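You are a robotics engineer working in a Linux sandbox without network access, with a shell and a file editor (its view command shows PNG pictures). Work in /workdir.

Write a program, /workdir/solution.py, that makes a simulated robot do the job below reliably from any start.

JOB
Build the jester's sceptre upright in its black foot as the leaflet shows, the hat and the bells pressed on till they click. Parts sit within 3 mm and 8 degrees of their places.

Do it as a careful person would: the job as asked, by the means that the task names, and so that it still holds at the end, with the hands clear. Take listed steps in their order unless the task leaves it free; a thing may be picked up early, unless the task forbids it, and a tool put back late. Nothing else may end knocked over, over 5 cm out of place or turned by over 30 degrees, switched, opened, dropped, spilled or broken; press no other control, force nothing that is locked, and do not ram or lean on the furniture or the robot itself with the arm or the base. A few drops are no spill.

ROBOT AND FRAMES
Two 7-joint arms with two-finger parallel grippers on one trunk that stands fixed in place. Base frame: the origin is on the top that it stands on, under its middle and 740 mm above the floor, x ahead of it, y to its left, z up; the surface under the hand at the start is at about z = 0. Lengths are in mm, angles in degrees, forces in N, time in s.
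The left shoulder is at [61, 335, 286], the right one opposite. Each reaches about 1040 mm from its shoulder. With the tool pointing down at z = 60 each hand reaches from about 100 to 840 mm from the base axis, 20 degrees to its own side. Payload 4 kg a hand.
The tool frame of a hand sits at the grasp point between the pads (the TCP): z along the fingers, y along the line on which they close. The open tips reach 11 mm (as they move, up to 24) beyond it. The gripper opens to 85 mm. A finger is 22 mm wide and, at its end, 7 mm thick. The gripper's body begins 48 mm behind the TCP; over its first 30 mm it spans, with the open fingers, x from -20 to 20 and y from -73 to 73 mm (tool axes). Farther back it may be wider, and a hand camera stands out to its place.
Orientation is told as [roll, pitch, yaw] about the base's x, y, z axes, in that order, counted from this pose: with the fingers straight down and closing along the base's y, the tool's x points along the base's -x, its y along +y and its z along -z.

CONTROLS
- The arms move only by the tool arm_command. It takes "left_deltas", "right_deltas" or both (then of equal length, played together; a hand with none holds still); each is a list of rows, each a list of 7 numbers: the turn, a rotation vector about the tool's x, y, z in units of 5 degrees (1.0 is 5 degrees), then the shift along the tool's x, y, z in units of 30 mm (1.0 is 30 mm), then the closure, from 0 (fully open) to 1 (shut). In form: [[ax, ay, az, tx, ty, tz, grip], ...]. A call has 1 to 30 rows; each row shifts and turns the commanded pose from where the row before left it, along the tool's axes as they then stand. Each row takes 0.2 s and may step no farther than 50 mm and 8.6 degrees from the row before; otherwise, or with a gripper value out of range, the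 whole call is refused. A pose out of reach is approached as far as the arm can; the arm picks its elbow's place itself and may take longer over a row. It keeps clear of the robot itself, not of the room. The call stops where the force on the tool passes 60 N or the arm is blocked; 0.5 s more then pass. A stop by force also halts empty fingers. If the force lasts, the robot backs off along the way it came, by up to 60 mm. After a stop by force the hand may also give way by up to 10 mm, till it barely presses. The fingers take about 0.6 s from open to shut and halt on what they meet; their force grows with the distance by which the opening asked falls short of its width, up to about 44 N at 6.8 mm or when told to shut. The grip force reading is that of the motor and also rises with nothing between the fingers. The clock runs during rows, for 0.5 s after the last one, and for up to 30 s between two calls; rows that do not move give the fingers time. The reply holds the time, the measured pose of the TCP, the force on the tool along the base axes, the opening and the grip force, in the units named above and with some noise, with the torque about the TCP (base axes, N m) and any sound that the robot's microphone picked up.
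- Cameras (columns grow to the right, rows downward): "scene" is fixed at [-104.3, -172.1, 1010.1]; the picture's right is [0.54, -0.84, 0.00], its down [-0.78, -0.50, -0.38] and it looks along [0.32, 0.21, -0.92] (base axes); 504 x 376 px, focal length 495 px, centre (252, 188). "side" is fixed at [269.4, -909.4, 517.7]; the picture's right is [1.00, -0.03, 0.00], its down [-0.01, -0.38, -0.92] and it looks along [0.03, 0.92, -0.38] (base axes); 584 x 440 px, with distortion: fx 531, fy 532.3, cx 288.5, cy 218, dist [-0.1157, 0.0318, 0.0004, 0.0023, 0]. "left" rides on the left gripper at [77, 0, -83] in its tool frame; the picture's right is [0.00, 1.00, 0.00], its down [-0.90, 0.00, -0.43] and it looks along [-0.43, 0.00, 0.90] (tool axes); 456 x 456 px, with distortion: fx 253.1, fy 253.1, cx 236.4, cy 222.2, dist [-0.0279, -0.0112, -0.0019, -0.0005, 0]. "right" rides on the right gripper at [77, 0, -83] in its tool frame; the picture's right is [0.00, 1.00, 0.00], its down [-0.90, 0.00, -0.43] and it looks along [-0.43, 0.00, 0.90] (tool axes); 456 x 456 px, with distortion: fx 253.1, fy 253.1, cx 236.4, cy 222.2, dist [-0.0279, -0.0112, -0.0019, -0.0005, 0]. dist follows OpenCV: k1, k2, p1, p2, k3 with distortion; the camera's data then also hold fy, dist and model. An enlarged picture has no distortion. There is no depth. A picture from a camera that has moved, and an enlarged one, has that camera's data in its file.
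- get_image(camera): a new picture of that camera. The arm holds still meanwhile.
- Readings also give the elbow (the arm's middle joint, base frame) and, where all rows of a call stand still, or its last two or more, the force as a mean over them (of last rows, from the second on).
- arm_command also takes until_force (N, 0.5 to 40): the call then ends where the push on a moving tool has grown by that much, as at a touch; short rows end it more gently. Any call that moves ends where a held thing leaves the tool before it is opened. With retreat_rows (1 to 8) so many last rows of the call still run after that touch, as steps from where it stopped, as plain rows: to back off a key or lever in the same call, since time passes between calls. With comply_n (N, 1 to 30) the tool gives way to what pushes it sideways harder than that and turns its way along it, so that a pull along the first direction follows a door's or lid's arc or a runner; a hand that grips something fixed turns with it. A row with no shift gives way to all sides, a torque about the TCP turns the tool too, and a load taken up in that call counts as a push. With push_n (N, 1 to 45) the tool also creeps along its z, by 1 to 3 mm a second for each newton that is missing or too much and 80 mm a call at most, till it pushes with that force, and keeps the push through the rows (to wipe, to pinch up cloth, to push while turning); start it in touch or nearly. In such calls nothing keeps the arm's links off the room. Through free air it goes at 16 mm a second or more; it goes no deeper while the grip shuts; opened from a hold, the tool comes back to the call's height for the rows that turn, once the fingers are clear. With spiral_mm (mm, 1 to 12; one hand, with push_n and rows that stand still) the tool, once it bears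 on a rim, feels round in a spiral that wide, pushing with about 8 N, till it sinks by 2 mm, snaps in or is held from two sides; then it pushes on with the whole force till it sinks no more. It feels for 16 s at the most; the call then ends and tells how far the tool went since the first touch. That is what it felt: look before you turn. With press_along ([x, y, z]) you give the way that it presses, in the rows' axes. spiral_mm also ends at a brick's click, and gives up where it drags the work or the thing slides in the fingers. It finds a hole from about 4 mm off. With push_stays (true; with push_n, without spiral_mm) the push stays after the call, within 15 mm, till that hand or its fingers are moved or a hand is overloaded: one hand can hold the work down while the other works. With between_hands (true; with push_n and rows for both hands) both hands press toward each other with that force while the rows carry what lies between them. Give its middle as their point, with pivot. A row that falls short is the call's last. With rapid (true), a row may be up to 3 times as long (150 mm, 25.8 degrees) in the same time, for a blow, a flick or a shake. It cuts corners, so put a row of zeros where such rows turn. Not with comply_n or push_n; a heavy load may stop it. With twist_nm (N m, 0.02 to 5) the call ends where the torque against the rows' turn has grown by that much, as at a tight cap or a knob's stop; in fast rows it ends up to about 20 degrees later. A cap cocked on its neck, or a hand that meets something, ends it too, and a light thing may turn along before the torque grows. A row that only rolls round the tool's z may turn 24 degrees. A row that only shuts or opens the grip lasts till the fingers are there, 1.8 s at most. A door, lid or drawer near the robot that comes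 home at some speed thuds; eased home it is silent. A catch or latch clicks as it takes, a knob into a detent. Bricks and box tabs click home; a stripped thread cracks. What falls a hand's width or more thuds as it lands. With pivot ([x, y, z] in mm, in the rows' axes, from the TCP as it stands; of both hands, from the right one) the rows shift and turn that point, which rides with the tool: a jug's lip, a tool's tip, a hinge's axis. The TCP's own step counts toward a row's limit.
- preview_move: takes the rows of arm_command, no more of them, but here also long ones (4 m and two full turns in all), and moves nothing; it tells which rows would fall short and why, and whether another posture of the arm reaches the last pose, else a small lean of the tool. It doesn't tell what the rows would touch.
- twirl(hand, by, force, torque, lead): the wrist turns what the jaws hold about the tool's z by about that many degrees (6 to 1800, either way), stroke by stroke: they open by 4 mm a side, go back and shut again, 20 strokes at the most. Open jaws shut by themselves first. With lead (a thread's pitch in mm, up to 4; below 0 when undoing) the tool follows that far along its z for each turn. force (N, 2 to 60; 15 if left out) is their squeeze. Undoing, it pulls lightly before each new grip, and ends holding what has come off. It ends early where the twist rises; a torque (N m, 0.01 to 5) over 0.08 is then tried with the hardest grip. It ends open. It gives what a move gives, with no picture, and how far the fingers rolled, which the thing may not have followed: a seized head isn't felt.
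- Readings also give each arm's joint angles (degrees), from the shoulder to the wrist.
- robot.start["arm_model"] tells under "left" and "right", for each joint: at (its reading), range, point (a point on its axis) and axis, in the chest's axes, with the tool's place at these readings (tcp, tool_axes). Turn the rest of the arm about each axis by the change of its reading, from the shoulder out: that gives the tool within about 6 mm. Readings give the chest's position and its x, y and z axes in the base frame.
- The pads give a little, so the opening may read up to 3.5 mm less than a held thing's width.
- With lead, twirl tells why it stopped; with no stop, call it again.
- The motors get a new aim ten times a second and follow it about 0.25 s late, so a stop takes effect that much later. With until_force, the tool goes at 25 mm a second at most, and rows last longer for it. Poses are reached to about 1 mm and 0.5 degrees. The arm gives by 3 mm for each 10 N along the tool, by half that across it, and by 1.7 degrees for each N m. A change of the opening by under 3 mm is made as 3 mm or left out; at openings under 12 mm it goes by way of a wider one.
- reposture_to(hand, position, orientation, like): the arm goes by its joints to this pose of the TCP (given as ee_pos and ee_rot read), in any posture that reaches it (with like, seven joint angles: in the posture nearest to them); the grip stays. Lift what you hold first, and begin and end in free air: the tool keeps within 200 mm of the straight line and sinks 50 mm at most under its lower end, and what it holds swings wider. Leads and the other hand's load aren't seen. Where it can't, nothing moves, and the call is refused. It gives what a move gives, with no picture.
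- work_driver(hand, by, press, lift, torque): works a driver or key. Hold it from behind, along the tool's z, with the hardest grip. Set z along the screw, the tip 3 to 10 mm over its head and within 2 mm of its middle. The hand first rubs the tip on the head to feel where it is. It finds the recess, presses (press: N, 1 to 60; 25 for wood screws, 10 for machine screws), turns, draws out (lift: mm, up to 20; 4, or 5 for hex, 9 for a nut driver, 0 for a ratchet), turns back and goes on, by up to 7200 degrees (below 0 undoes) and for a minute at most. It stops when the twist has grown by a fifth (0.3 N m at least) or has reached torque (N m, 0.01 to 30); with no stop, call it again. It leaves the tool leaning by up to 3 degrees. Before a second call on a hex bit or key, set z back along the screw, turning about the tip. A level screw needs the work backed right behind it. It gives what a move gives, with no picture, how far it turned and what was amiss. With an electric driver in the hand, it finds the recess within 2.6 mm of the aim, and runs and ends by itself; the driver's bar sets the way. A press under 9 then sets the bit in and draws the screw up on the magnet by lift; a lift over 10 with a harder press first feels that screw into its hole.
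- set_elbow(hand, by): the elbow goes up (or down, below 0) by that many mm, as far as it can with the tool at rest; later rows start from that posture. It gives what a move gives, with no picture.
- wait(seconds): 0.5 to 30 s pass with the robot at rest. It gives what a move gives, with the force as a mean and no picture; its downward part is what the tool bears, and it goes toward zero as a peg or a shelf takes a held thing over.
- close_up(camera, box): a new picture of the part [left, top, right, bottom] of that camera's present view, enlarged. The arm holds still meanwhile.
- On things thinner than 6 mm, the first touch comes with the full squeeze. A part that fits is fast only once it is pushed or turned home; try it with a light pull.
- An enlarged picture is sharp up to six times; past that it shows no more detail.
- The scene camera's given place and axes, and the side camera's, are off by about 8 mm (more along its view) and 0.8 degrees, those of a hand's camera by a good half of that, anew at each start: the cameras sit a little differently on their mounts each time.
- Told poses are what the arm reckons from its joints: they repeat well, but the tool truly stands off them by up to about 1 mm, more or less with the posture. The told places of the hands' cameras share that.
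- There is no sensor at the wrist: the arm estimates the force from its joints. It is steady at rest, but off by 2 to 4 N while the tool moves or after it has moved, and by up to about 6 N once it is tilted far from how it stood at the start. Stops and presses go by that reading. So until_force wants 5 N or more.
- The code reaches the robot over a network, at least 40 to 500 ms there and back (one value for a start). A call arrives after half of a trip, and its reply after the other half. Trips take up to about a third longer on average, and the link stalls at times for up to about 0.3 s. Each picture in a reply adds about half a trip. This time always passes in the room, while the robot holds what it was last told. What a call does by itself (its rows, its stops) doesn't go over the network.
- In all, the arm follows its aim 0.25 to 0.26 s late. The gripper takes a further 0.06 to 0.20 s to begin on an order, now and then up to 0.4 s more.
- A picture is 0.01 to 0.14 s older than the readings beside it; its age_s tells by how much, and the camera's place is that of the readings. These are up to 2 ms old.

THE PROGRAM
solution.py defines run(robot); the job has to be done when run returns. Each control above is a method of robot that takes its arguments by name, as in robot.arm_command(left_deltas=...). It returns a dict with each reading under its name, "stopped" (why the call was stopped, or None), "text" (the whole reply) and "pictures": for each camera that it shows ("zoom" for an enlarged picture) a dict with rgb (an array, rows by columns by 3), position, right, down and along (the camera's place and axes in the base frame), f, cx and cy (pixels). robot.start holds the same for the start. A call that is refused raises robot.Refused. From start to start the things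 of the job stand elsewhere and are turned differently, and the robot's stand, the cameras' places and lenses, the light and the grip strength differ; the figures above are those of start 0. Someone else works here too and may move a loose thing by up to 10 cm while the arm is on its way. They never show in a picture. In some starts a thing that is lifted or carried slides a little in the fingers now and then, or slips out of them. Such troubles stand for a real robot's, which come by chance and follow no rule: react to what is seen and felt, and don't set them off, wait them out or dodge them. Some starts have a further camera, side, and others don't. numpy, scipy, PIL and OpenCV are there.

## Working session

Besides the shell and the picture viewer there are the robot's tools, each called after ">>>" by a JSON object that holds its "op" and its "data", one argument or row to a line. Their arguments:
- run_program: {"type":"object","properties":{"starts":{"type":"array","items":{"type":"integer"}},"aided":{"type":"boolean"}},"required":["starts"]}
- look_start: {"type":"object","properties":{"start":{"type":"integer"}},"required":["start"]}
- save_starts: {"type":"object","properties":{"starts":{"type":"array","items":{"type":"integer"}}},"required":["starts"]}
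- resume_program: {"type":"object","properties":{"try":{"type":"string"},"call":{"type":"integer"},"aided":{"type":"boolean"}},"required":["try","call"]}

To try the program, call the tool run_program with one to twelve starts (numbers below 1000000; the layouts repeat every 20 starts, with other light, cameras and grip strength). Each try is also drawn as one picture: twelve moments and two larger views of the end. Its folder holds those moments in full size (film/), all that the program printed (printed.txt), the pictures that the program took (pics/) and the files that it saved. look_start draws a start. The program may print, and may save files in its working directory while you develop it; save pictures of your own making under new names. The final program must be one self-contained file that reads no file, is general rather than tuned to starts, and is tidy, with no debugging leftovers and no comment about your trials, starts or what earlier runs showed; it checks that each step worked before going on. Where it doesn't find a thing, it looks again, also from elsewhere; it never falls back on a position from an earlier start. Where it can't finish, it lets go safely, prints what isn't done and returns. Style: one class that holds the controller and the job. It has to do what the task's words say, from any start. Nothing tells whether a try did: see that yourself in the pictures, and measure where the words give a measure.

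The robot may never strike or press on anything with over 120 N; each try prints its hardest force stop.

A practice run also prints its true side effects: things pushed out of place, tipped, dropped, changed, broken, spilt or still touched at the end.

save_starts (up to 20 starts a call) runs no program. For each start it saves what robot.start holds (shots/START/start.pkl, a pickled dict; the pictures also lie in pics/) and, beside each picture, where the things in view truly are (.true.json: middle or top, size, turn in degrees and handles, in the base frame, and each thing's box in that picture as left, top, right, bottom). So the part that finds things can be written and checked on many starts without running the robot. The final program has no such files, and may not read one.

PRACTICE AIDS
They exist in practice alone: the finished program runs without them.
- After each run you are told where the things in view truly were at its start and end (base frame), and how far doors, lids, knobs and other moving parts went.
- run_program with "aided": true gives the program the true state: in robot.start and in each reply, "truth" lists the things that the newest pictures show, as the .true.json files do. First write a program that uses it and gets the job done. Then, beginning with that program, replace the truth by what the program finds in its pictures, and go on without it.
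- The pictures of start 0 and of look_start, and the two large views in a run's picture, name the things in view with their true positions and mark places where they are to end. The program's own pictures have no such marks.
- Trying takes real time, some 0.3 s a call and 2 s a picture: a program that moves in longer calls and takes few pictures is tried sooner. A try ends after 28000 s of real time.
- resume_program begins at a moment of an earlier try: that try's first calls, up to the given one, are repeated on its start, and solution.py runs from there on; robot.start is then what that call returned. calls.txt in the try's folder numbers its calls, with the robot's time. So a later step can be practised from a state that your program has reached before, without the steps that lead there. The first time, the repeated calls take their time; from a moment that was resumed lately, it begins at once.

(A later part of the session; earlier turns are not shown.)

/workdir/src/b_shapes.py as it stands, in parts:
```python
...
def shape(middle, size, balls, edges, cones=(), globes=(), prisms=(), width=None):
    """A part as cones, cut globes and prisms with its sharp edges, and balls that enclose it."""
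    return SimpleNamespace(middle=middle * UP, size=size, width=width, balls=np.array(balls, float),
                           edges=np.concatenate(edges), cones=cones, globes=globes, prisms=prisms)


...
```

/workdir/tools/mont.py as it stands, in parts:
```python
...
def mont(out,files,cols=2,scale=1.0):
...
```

```bash
cd /workdir; cat src/x_collect.py; cat tools/fake.py; cat tmp/p.py
```

```text
import pickle, time
def log(*a):
    with open('log.txt','a') as f: print(*a,file=f)
NAMES={'striped stick':'stick','large lilac ruff':'lilac ruff','small pink ruff':'pink ruff','jester head':'head','jester hat':'hat','iron foot':'foot',**{b:b for b in BEADS}}
def true_pose(t):
    return upright(t['centre'],t['yaw'])@frame(turn=(t['tilt'],0,0))@upright((0,0,-t['size'][2]/2),90)
class Spy:
    def __init__(s,r): s.r=r;s.start=r.start;s.Refused=r.Refused;s.truth={};s.bells=[];s.see(r.start);s.n=0
    def see(s,rep):
        bells=[]
        for t in rep.get('truth',[]):
            if t['name'] in NAMES: s.truth[NAMES[t['name']]]=t
            if t['name']=='gold bell': bells.append(t)
        free=list(BELLS)
        D=lambda t,b: length(np.array(t['centre'])-s.truth[b]['centre']) if b in s.truth else 50
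        for t in sorted(bells,key=lambda t:min(D(t,b) for b in BELLS)):
            b=min(free,key=lambda b:D(t,b));free.remove(b);s.truth[b]=t
    def __getattr__(s,k):
        def call(**a):
            rep=getattr(s.r,k)(**a);s.see(rep);s.n+=1
            for l in rep['text'].split('\n'):
                if k not in('close_up','get_image') and not l.startswith(('left_','right_','chest','time_s','every row')) and 'joints allow' not in l and 'as much as was asked' not in l: log('   !',s.n,k,l[:250])
            return rep
        return call
class Collect(SceptreBuilder):
    def sync(s):
        s.picture('scene')
        for n,t in s.robot.truth.items(): s.places[n]=true_pose(t)
    def keep(s,tag,name,view):
        s.data.append((tag,name,view,dict(s.robot.truth)))
        if view.camera in HANDS and tag in('cal',): log('  N',(inverse(s.tool(view.camera))@view.pose)[:3,3].round(1))
    def T(s,n): t=s.robot.truth[n];return f"{t['centre']} y{t['yaw']} t{t['tilt']}"
    def go(s):
        s.data=[];s.sync()
        s.places['foot']=upright(s.places['stick'][:3,3]*(1,1,0)+(-120,215,11));F=s.places['foot'][:3,3]
        s.places['stand']=upright(s.places['stick'][:3,3]*(1,1,0)+11*UP);s.board=F*(1,1,0)+(45,0,0)
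        for h in HANDS: s.park(h);log(h,s.joints(h))
        s.keep('scene',None,s.picture('scene'))
        for dy in (-190,0,190): s.keep('tile',None,s.close_up('scene',s.board+[[x,dy+y,20] for x in(-120,120) for y in(-100,100)],15))
        for h in HANDS:
            az=bearing(F-s.stand(h))
            for rel,off,z in ((90,(0,0),110),(180,(-77,0),110),(270,(0,0),110),(270,(-30,70),230),(180,(0,0),230),(90,(-30,-70),230)):
                s.travel(h,upright(F*(1,1,0)+z*UP,az+rel)@DOWN@frame((*off,0)))
                s.keep('cal','foot',s.picture_of(h,'foot',s.places['foot'],0))
        for n in ('stick',*BEADS,*RUFFS,'head','hat',*BELLS):
            for k in range(2):
                try:
                    s.part(n);break
                except RuntimeError as e:
                    s.robot.wait(seconds=3);s.sync();log('FAIL',n,e,s.T(n));s.held=None
                    if s.robot.truth[n]['tilt'] not in(0,1,113,180): break
    def part(s,n):
        s.sync();t=time.time();p=s.plan(n);h=p.hand;P=s.places[n];part=SHAPES[n];mid=apply(P,part.middle)
        log(n,s.robot.n,s.T(n),h,'cost',round(p.cost),s.to_polar(h,p.grip).round(),s.to_polar(h,p.goal).round(),round(time.time()-t,1))
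        top=apply(P,204*UP) if n=='stick' else mid
        s.look_from(h,top+(135 if n=='stick' else 185)*UP,top,p.grip)
        s.keep('wide',n,s.picture(h));s.keep('top',n,s.picture_of(h,n,P))
        s.set_jaws(h,s.opening(n))
        s.travel(h,p.grip@frame(-(70 if n=='stick' else 55)*UP))
        s.keep('near',n,s.picture_of(h,n,P))
        if length(true_pose(s.robot.truth[n])[:3,3]-P[:3,3])>3: raise RuntimeError('moved')
        if not s.slide(h,p.grip,5,until_force=8): raise RuntimeError('touch')
        s.settle(h,p.grip);s.set_jaws(h,0);gap=s.gap(h)
        s.held=SimpleNamespace(hand=h,name=n,grasp=inverse(s.tool(h))@P)
        s.keep('held0',n,s.picture_of(h,n,P))
        def check(tag):
            v=s.picture_of(h,n,s.tool(h)@s.held.grasp);s.keep(tag,n,v)
            G=inverse(s.tool(h))@true_pose(s.robot.truth[n])
            d=apply(G,part.middle)-apply(s.held.grasp,part.middle)
            if length(d)>2.2: log('   slid',tag,d.round(1),s.T(n),s.gap(h),s.tool(h)[:3,3])
            if s.gap(h)<gap-4: raise RuntimeError('lost')
            if length(d)>2.2: s.held.grasp=G
        try:
            s.slide(h,moved(s.aim[h],30*UP),5);s.slide(h,moved(s.aim[h],30*UP));check('held1')
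            seat=s.seat(n)@upright(yaw=p.turn)
            mouth=41 if n=='stick' else seat[2,3]+5.5 if n in BELLS else 225
            above=moved(seat,(mouth-seat[2,3])*UP)
            lying=tilt_of(P)>45
            if n!='stick' and not lying:
                s.look_from(h,above[:3,3]+150*UP,above[:3,3],p.goal);s.keep('target',n,s.close_up(h,above[:3,3],55 if n in BELLS else 25))
            s.travel(h,moved(above,20*UP)@inverse(s.held.grasp))
        except RuntimeError:
            log('   at',s.tool(h)[:3,3],s.gap(h));raise
        check('held2')
        for off in ((0,0,0),(1.3,0,0),(-1.3,0,0),(0,1.3,0),(0,-1.3,0)):
            g=moved(above,3*UP+off)@inverse(s.held.grasp);s.slide(h,g);s.settle(h,g)
            depth=10 if lying else min(mouth-seat[2,3]+2,68)
            s.slide(h,moved(g,-(depth+3)*UP),2.5,until_force=6)
            sunk=g[2,3]-s.tool(h)[2,3]-3
            log('   sunk',round(sunk,1),'of',depth,'gap',gap,s.reply[h+'_gripper_force'],s.joints(h).round())
            if sunk>2.8:break
        s.set_jaws(h,s.opening(n));s.held=None
        s.slide(h,s.aim[h]@frame(-50*UP) if lying else moved(s.aim[h],(max(mouth,225)+(75 if n=='hat' else 60)-s.aim[h][2,3])*UP))
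        s.keep('after',n,s.picture_of(h,n,s.seat(n)));log('   ->',s.T(n));s.places[n]=true_pose(s.robot.truth[n])
        if lying:
            P=upright(s.places[n][:3,3],yaw_of(s.places[n]));y=yaw_of(P)
            c=[(hh,k) for hh in HANDS for k in(90,-90)]
            g=lambda k,yy:upright(P[:3,3]+26*UP,yy+k)@DOWN
            h,k=min(c,key=lambda c:s.strain(c[0],[g(c[1],y*a) for a in np.linspace(0,1,9)]).max())
            s.travel(h,moved(g(k,y),70*UP));s.set_jaws(h,48);s.keep('after',n,s.picture_of(h,n,P));s.slide(h,g(k,y));s.set_jaws(h,0);s.slide(h,moved(g(k,0),UP));s.set_jaws(h,48);s.slide(h,moved(g(k,0),65*UP));s.sync();log('   ->',s.T(n))
        if n=='hat' or n in BELLS:
            s.set_jaws(h,22 if n=='hat' else 0);c=s.clicks
            top=s.seat(n)[:3,3]+(18 if n=='hat' else 16)*UP
            g=upright(top+30*UP,yaw_of(s.aim[h]@DOWN))@DOWN;s.slide(h,g);s.settle(h,g);f0=s.force(h)
            s.slide(h,moved(g,-12*UP),2,until_force=5);tr=[]
            for i in range(14):
                tr.append((float(s.tool(h)[2,3]),round(float((s.force(h)-f0)[2]))))
                if s.clicks>c or tr[-1][1]>45:break
                s.note(s.robot.arm_command(**{h+'_deltas':[[0,0,0,0,0,2/30,s.closure[h]]]}))
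            log('   press',tr,(s.tool(h)-g)[:2,3].round(1))
            s.slide(h,moved(s.aim[h],60*UP));s.keep('pressed',n,s.picture_of(h,n,s.seat(n)));log('   ->',s.T(n))
        s.built.append(n)
def run(robot):
    s=Collect(Spy(robot));t=time.time()
    try: s.go()
    finally:
        pickle.dump((s.data,s.mount,s.cameras),open('data.pkl','wb'));log('real',round(time.time()-t),'cpu',round(time.process_time()))
"""kinematic stand-in; exec after the solution source"""
import pickle,json,glob
class Fake:
    class Refused(Exception):pass
    def __init__(s,start):
        s.start=pickle.load(open(f'/workdir/shots/{start}/start.pkl','rb'))
        s.k=SceptreBuilder(s);s.q={h:s.k.joints(h) for h in HANDS};s.T={h:s.k.kinematics(h,s.q[h][None])[0][0] for h in HANDS};s.g={h:85. for h in HANDS};s.width=0;s.rows=0
        s.start.update(s.rep())
        for h in HANDS: s.start['pictures'][h].update(s.cam(h))
        s.truth=[]
        for f in glob.glob(f'/workdir/shots/{start}/pics/*.true.json'):
            for t in json.load(open(f))['things']:
                if not any(t['name']==u['name'] and t.get('centre')==u.get('centre') for u in s.truth): s.truth.append(t)
    def cam(s,h):
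        C=s.T[h]@MOUNT;return dict(position=C[:3,3],right=C[:3,0],down=C[:3,1],along=C[:3,2])
    def rep(s,text=''):
        r={'stopped':None,'text':text,'chest position':s.start['chest position'],'time_s':s.rows*.2}
        for h in HANDS:
            r.update({h+'_ee_pos':list(s.T[h][:3,3]),h+'_ee_rot':list(Rotation.from_matrix((s.T[h]@DOWN)[:3,:3]).as_euler('xyz',degrees=True)),h+'_finger_gap':s.g[h],h+'_wrist_force':[0,0,0],h+'_joint angles':list(s.q[h]),h+'_gripper_force':0})
        return r
    def ik(s,h,q,T):
        lo,hi=np.transpose(s.k.arms[h]['range'])
        for _ in range(12):
            P,pl,ax=[x[0] for x in s.k.kinematics(h,q[None])]
            e=np.r_[(T-P)[:3,3]/300,np.radians(turn_of(T@inverse(P)))]
            if length(e)<1e-4:break
            J=np.c_[np.cross(ax,P[:3,3]-pl)/300,ax]
            q=np.clip(q+np.clip(np.degrees(J@np.linalg.solve(J.T@J+1e-4*np.eye(6),e)),-20,20),lo,hi)
        return q,length(e)<.01
    def follow(s,h,rows):
        q,T=s.q[h],s.T[h]
        for r in rows:
            N=T@frame(np.array(r[3:6])*30,np.array(r[:3])*5);q2,ok=s.ik(h,q,N)
            if not ok:return q,T,False
            q,T=q2,N
        return q,T,True
    def arm_command(s,left_deltas=None,right_deltas=None,**k):
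        h,rows=('left',left_deltas) if left_deltas else('right',right_deltas)
        assert len(rows)<=30 and all(length(r[:3])*5<8.6 and length(r[3:6])*30<50 for r in rows)
        s.q[h],s.T[h],ok=s.follow(h,rows);s.g[h]=max(85*(1-rows[-1][6]),s.width);s.rows+=len(rows)
        return s.rep('' if ok else 'out of reach')
    def preview_move(s,left_deltas=None,right_deltas=None):
        h,rows=('left',left_deltas) if left_deltas else('right',right_deltas)
        assert len(rows)<=30
        return {'text':'ok' if s.follow(h,rows)[2] else 'short'}
    def reposture_to(s,hand,position,orientation,like):
        T=frame(position,Rotation.from_euler('xyz',orientation,degrees=True).as_rotvec(degrees=True))@DOWN
        s.q[hand],ok=s.ik(hand,np.array(like),T);assert ok;s.T[hand]=T;return s.rep()
def setup(start,cls=None):
    f=Fake(start);s=(cls or SceptreBuilder)(f);b=iter(BELLS)
    for t in f.truth:
        n=NAMES.get(t['name']) or (next(b) if t['name']=='gold bell' else None)
        if n:s.places[n]=true_pose(t)
    s.places['foot']=upright(s.places['stick'][:3,3]*(1,1,0)+(-120,215,11))
    s.places['stand']=upright(s.places['stick'][:3,3]*(1,1,0)+11*UP);s.board=s.places['foot'][:3,3]*(1,1,0)+(45,0,0)
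    return f,s
exec(open('solution.py').read());exec(open('tools/fake.py').read())
import sys
for st in map(int,sys.argv[1:]):
    f,s=setup(st);out=[];stage='park'
    try:
        for h in HANDS:s.park(h)
        for n in ('stick',*BEADS,*RUFFS,'head','hat',*BELLS):
            stage=n+' plan';p=s.plan(n);h=p.hand;P=s.places[n];out.append(f"{h[0]}{p.cost:.0f}");f.width=0
            top=apply(P,204*UP if n=='stick' else SHAPES[n].middle);stage=n+' look'
            s.look_from(h,top+(135 if n=='stick' else 185)*UP,top,p.grip);s.set_jaws(h,s.opening(n));stage=n+' pre'
            s.travel(h,p.grip@frame(-(70 if n=='stick' else 55)*UP));assert s.slide(h,p.grip);f.width=SHAPES[n].width;s.set_jaws(h,0)
            s.held=SimpleNamespace(hand=h,name=n,grasp=inverse(s.tool(h))@P);assert s.slide(h,moved(s.aim[h],60*UP))
            seat=s.seat(n)@upright(yaw=p.turn);mouth=41 if n=='stick' else seat[2,3]+5.5 if n in BELLS else 225
            above=moved(seat,(mouth-seat[2,3])*UP);lying=tilt_of(P)>45;stage=n+' look2'
            if n!='stick' and not lying:s.look_from(h,above[:3,3]+150*UP,above[:3,3],p.goal)
            stage=n+' above';s.travel(h,moved(above,20*UP)@inverse(s.held.grasp));assert s.slide(h,moved(s.aim[h],-30*UP))
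            if lying:out.append(str(f.q[h].round())+str(s.to_polar(h,s.aim[h])[3:].round()))
            s.set_jaws(h,s.opening(n));s.held=None;s.places[n]=seat
            stage=n+' back';assert s.slide(h,s.aim[h]@frame(-50*UP) if lying else moved(s.aim[h],(max(mouth,225)+75-s.aim[h][2,3])*UP))
            if lying:stage='top';s.look_from(h,above[:3,3]+185*UP,above[:3,3])
            s.places[n]=s.seat(n);s.built.append(n)
        print(st,*out,f.rows,flush=True)
    except (RuntimeError,AssertionError) as e:print(st,*out,'FAIL',stage,e,f.q[h].round(),flush=True)
```

```bash
cd /workdir; cat tools/last.sh tools/mont.py; ls runs; ls runs/009_start0 | head -20; ls runs/009_start0/pics | wc -l; df -h . | tail -1; du -sh runs shots
```

```text
R=$(ls -d runs/*/ | tail -1); echo $R
cut -c1-${1:-300} $R/log.txt
python3 tools/mont.py tmp/a.png ${2:-4} ${3:-0.8} $(ls $R/pics/*.png | grep -v -e /000_ -e scene)
import sys,cv2,numpy as np
def mont(out,files,cols=2,scale=1.0):
    ims=[cv2.imread(f) if isinstance(f,str) else f for f in files]
    ims=[cv2.resize(i,None,fx=scale,fy=scale,interpolation=cv2.INTER_CUBIC if scale>1 else cv2.INTER_AREA) for i in ims]
    h=max(i.shape[0] for i in ims);w=max(i.shape[1] for i in ims)
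    rows=(len(ims)+cols-1)//cols
    M=np.zeros((rows*h,cols*w,3),np.uint8)
    for k,i in enumerate(ims):
        i=i.copy()
        if isinstance(files[k],str):
            p=files[k].split('/')
            cv2.putText(i,(p[-3][-14:]+' ' if len(p)>2 else '')+p[-1][:-4],(3,12),0,0.4,(0,255,255),1)
        M[k//cols*h:k//cols*h+i.shape[0],k%cols*w:k%cols*w+i.shape[1]]=i
    cv2.imwrite(out,M)
if __name__=='__main__':
    mont(sys.argv[1],sys.argv[4:],int(sys.argv[2]),float(sys.argv[3]))
002_start0
003_start6
004_start0
005_start6
006_start6
007_start6
008_start6
009_start0
calls.txt
data.pkl
film
film.png
log.txt
pics
printed.txt
solution.py
258
/dev/vda        252G  1.6G   80G   2% /
159M	runs
73M	shots
```

View /workdir/start0/pics/000_scene.png

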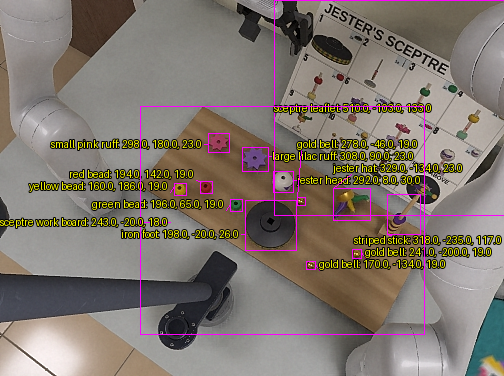

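```bash
cd /workdir; cat > tmp/v.py <<'E'
import pickle,sys,cv2,numpy as np
sys.path.insert(0,'tools')
from mont import mont
data,_,cams=pickle.load(open('runs/009_start0/data.pkl','rb'))
print([(i,d[0],d[1],d[2].rgb.shape[0]) for i,d in enumerate(data)])
idx=[int(a) for a in sys.argv[3:]]
ims=[]
for i in idx:
    im=cv2.resize(data[i][2].rgb[...,::-1].copy(),(456,456));cv2.putText(im,f"{i} {data[i][0]} {data[i][1]}",(3,14),0,.5,(0,255,255),1);ims.append(im)
if ims: mont('tmp/a.png',ims,int(sys.argv[1]),float(sys.argv[2]))
E
python3 tmp/v.py 4 0.9 1 2 3 4 5 6 7 8 16 17 18 19
```

```text
[(0, 'scene', None, 376), (1, 'tile', None, 376), (2, 'tile', None, 376), (3, 'tile', None, 376), (4, 'cal', 'foot', 456), (5, 'cal', 'foot', 456), (6, 'cal', 'foot', 456), (7, 'cal', 'foot', 456), (8, 'cal', 'foot', 456), (9, 'cal', 'foot', 456), (10, 'cal', 'foot', 456), (11, 'cal', 'foot', 456), (12, 'cal', 'foot', 456), (13, 'cal', 'foot', 456), (14, 'cal', 'foot', 456), (15, 'cal', 'foot', 456), (16, 'wide', 'stick', 456), (17, 'top', 'stick', 456), (18, 'near', 'stick', 456), (19, 'held0', 'stick', 456), (20, 'held1', 'stick', 456), (21, 'held2', 'stick', 456), (22, 'after', 'stick', 456), (23, 'wide', 'green bead', 456), (24, 'top', 'green bead', 456), (25, 'near', 'green bead', 456), (26, 'held0', 'green bead', 456), (27, 'held1', 'green bead', 456), (28, 'target', 'green bead', 456), (29, 'held2', 'green bead', 456), (30, 'after', 'green bead', 456), (31, 'wide', 'yellow bead', 456), (32, 'top', 'yellow bead', 456), (33, 'near', 'yellow bead', 456), (34, 'held0', 'yellow bead', 456), (35, 'held1', 'yellow bead', 456), (36, 'target', 'yellow bead', 456), (37, 'held2', 'yellow bead', 456), (38, 'after', 'yellow bead', 456), (39, 'wide', 'red bead', 456), (40, 'top', 'red bead', 456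), (41, 'near', 'red bead', 456), (42, 'held0', 'red bead', 456), (43, 'held1', 'red bead', 456), (44, 'target', 'red bead', 456), (45, 'held2', 'red bead', 456), (46, 'after', 'red bead', 456), (47, 'wide', 'lilac ruff', 456), (48, 'top', 'lilac ruff', 456), (49, 'near', 'lilac ruff', 456), (50, 'held0', 'lilac ruff', 456), (51, 'held1', 'lilac ruff', 456), (52, 'target', 'lilac ruff', 456), (53, 'held2', 'lilac ruff', 456), (54, 'after', 'lilac ruff', 456), (55, 'wide', 'pink ruff', 456), (56, 'top', 'pink ruff', 456), (57, 'near', 'pink ruff', 456), (58, 'held0', 'pink ruff', 456), (59, 'held1', 'pink ruff', 456), (60, 'target', 'pink ruff', 456), (61, 'held2', 'pink ruff', 456), (62, 'after', 'pink ruff', 456), (63, 'wide', 'head', 456), (64, 'top', 'head', 456), (65, 'near', 'head', 456), (66, 'held0', 'head', 456), (67, 'held1', 'head', 456), (68, 'target', 'head', 456), (69, 'held2', 'head', 456), (70, 'after', 'head', 456), (71, 'wide', 'hat', 456), (72, 'top', 'hat', 456), (73, 'near', 'hat', 456), (74, 'held0', 'hat', 456), (75, 'held1', 'hat', 456), (76, 'held2', 'hat', 456), (77, 'after', 'hat', 456), (78, 'wide', 'bell 1', 456), (79, 'top', 'bell 1', 456), (80, 'near', 'bell 1', 456), (81, 'wide', 'bell 1', 456), (82, 'top', 'bell 1', 456), (83, 'near', 'bell 1', 456), (84, 'held0', 'bell 1', 456), (85, 'held1', 'bell 1', 456), (86, 'target', 'bell 1', 456), (87, 'held2', 'bell 1', 456), (88, 'after', 'bell 1', 456), (89, 'pressed', 'bell 1', 456), (90, 'wide', 'bell 2', 456), (91, 'top', 'bell 2', 456), (92, 'near', 'bell 2', 456), (93, 'held0', 'bell 2', 456), (94, 'held1', 'bell 2', 456), (95, 'target', 'bell 2', 456), (96, 'held2', 'bell 2', 456), (97, 'after', 'bell 2', 456), (98, 'pressed', 'bell 2', 456), (99, 'wide', 'bell 3', 456), (100, 'top', 'bell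 3', 456), (101, 'near', 'bell 3', 456), (102, 'held0', 'bell 3', 456), (103, 'held1', 'bell 3', 456), (104, 'target', 'bell 3', 456), (105, 'held2', 'bell 3', 456), (106, 'after', 'bell 3', 456), (107, 'pressed', 'bell 3', 456)]
```

View /workdir/tmp/a.png

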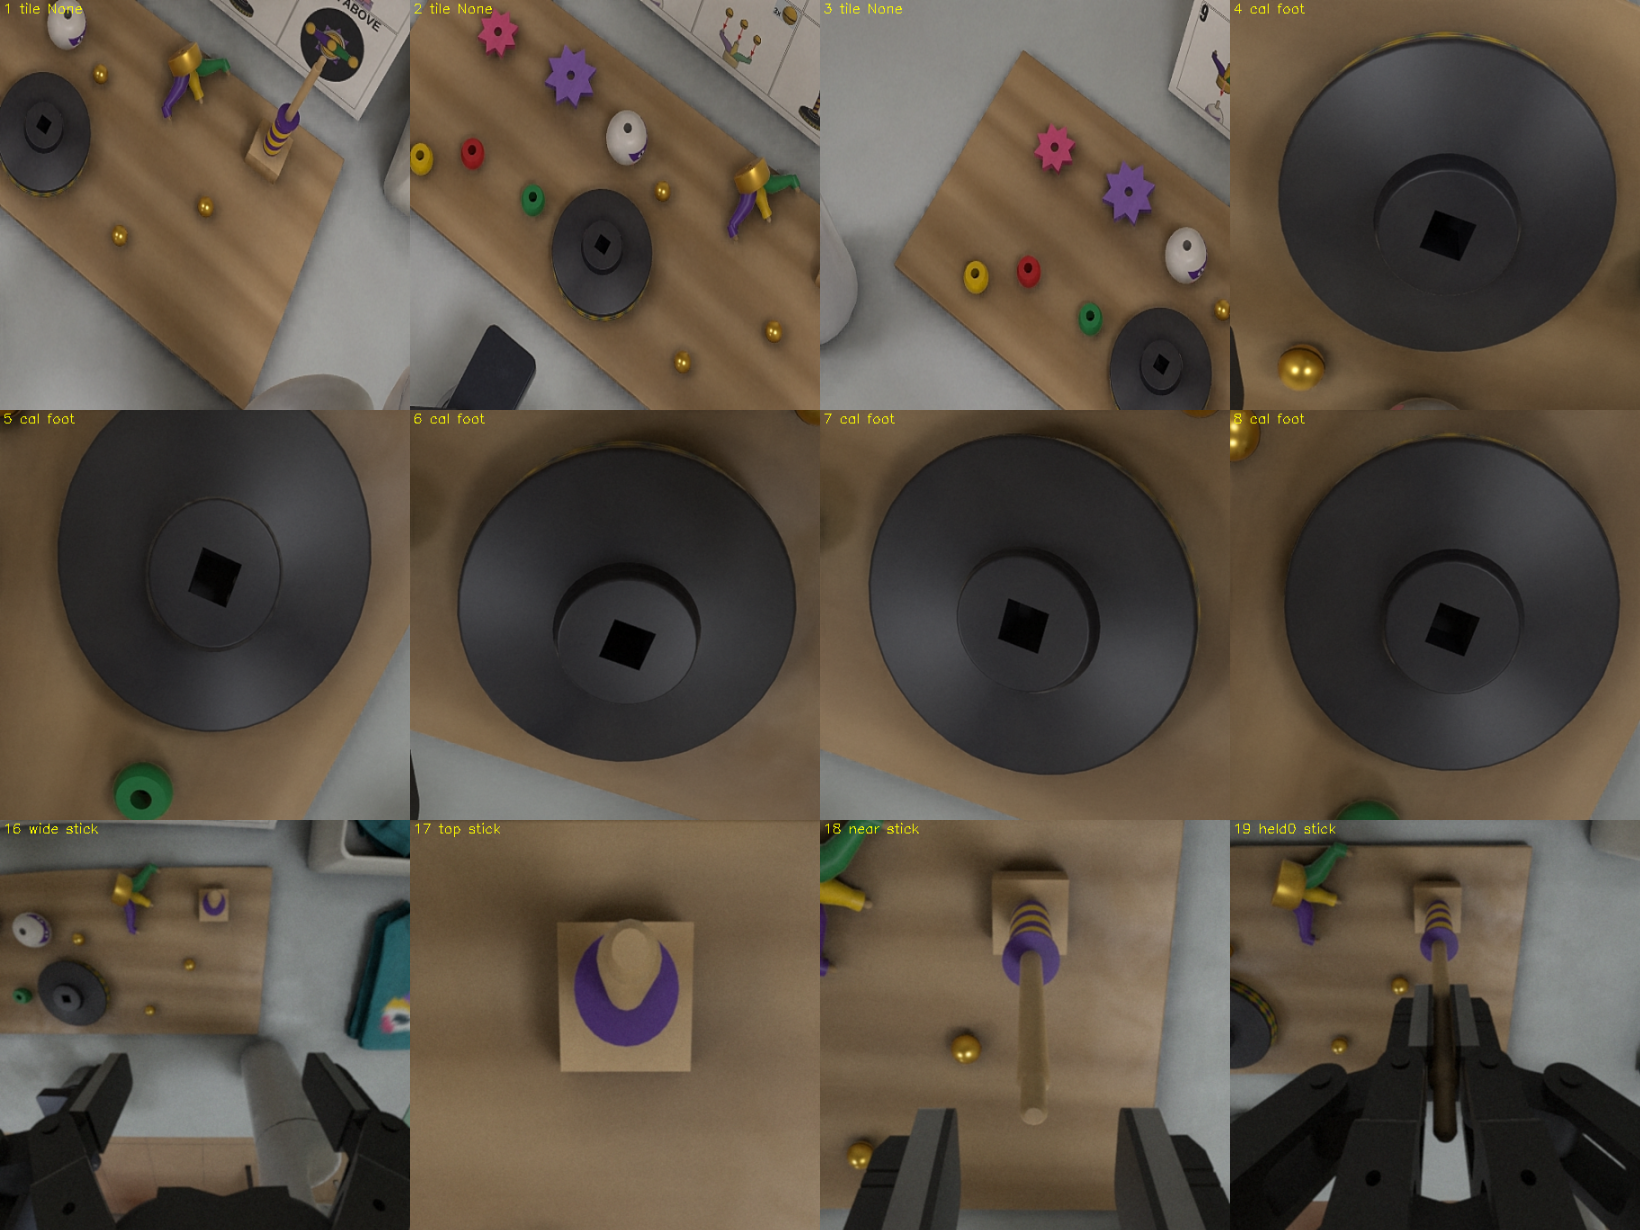

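```bash
cd /workdir; python3 tmp/v.py 6 0.68 21 22 24 25 27 28 29 30 48 49 51 52 53 64 65 67 68 69 70 72 73 75 76 77 82 83 85 86 87 89 >/dev/null
```

```text
(no output)
```

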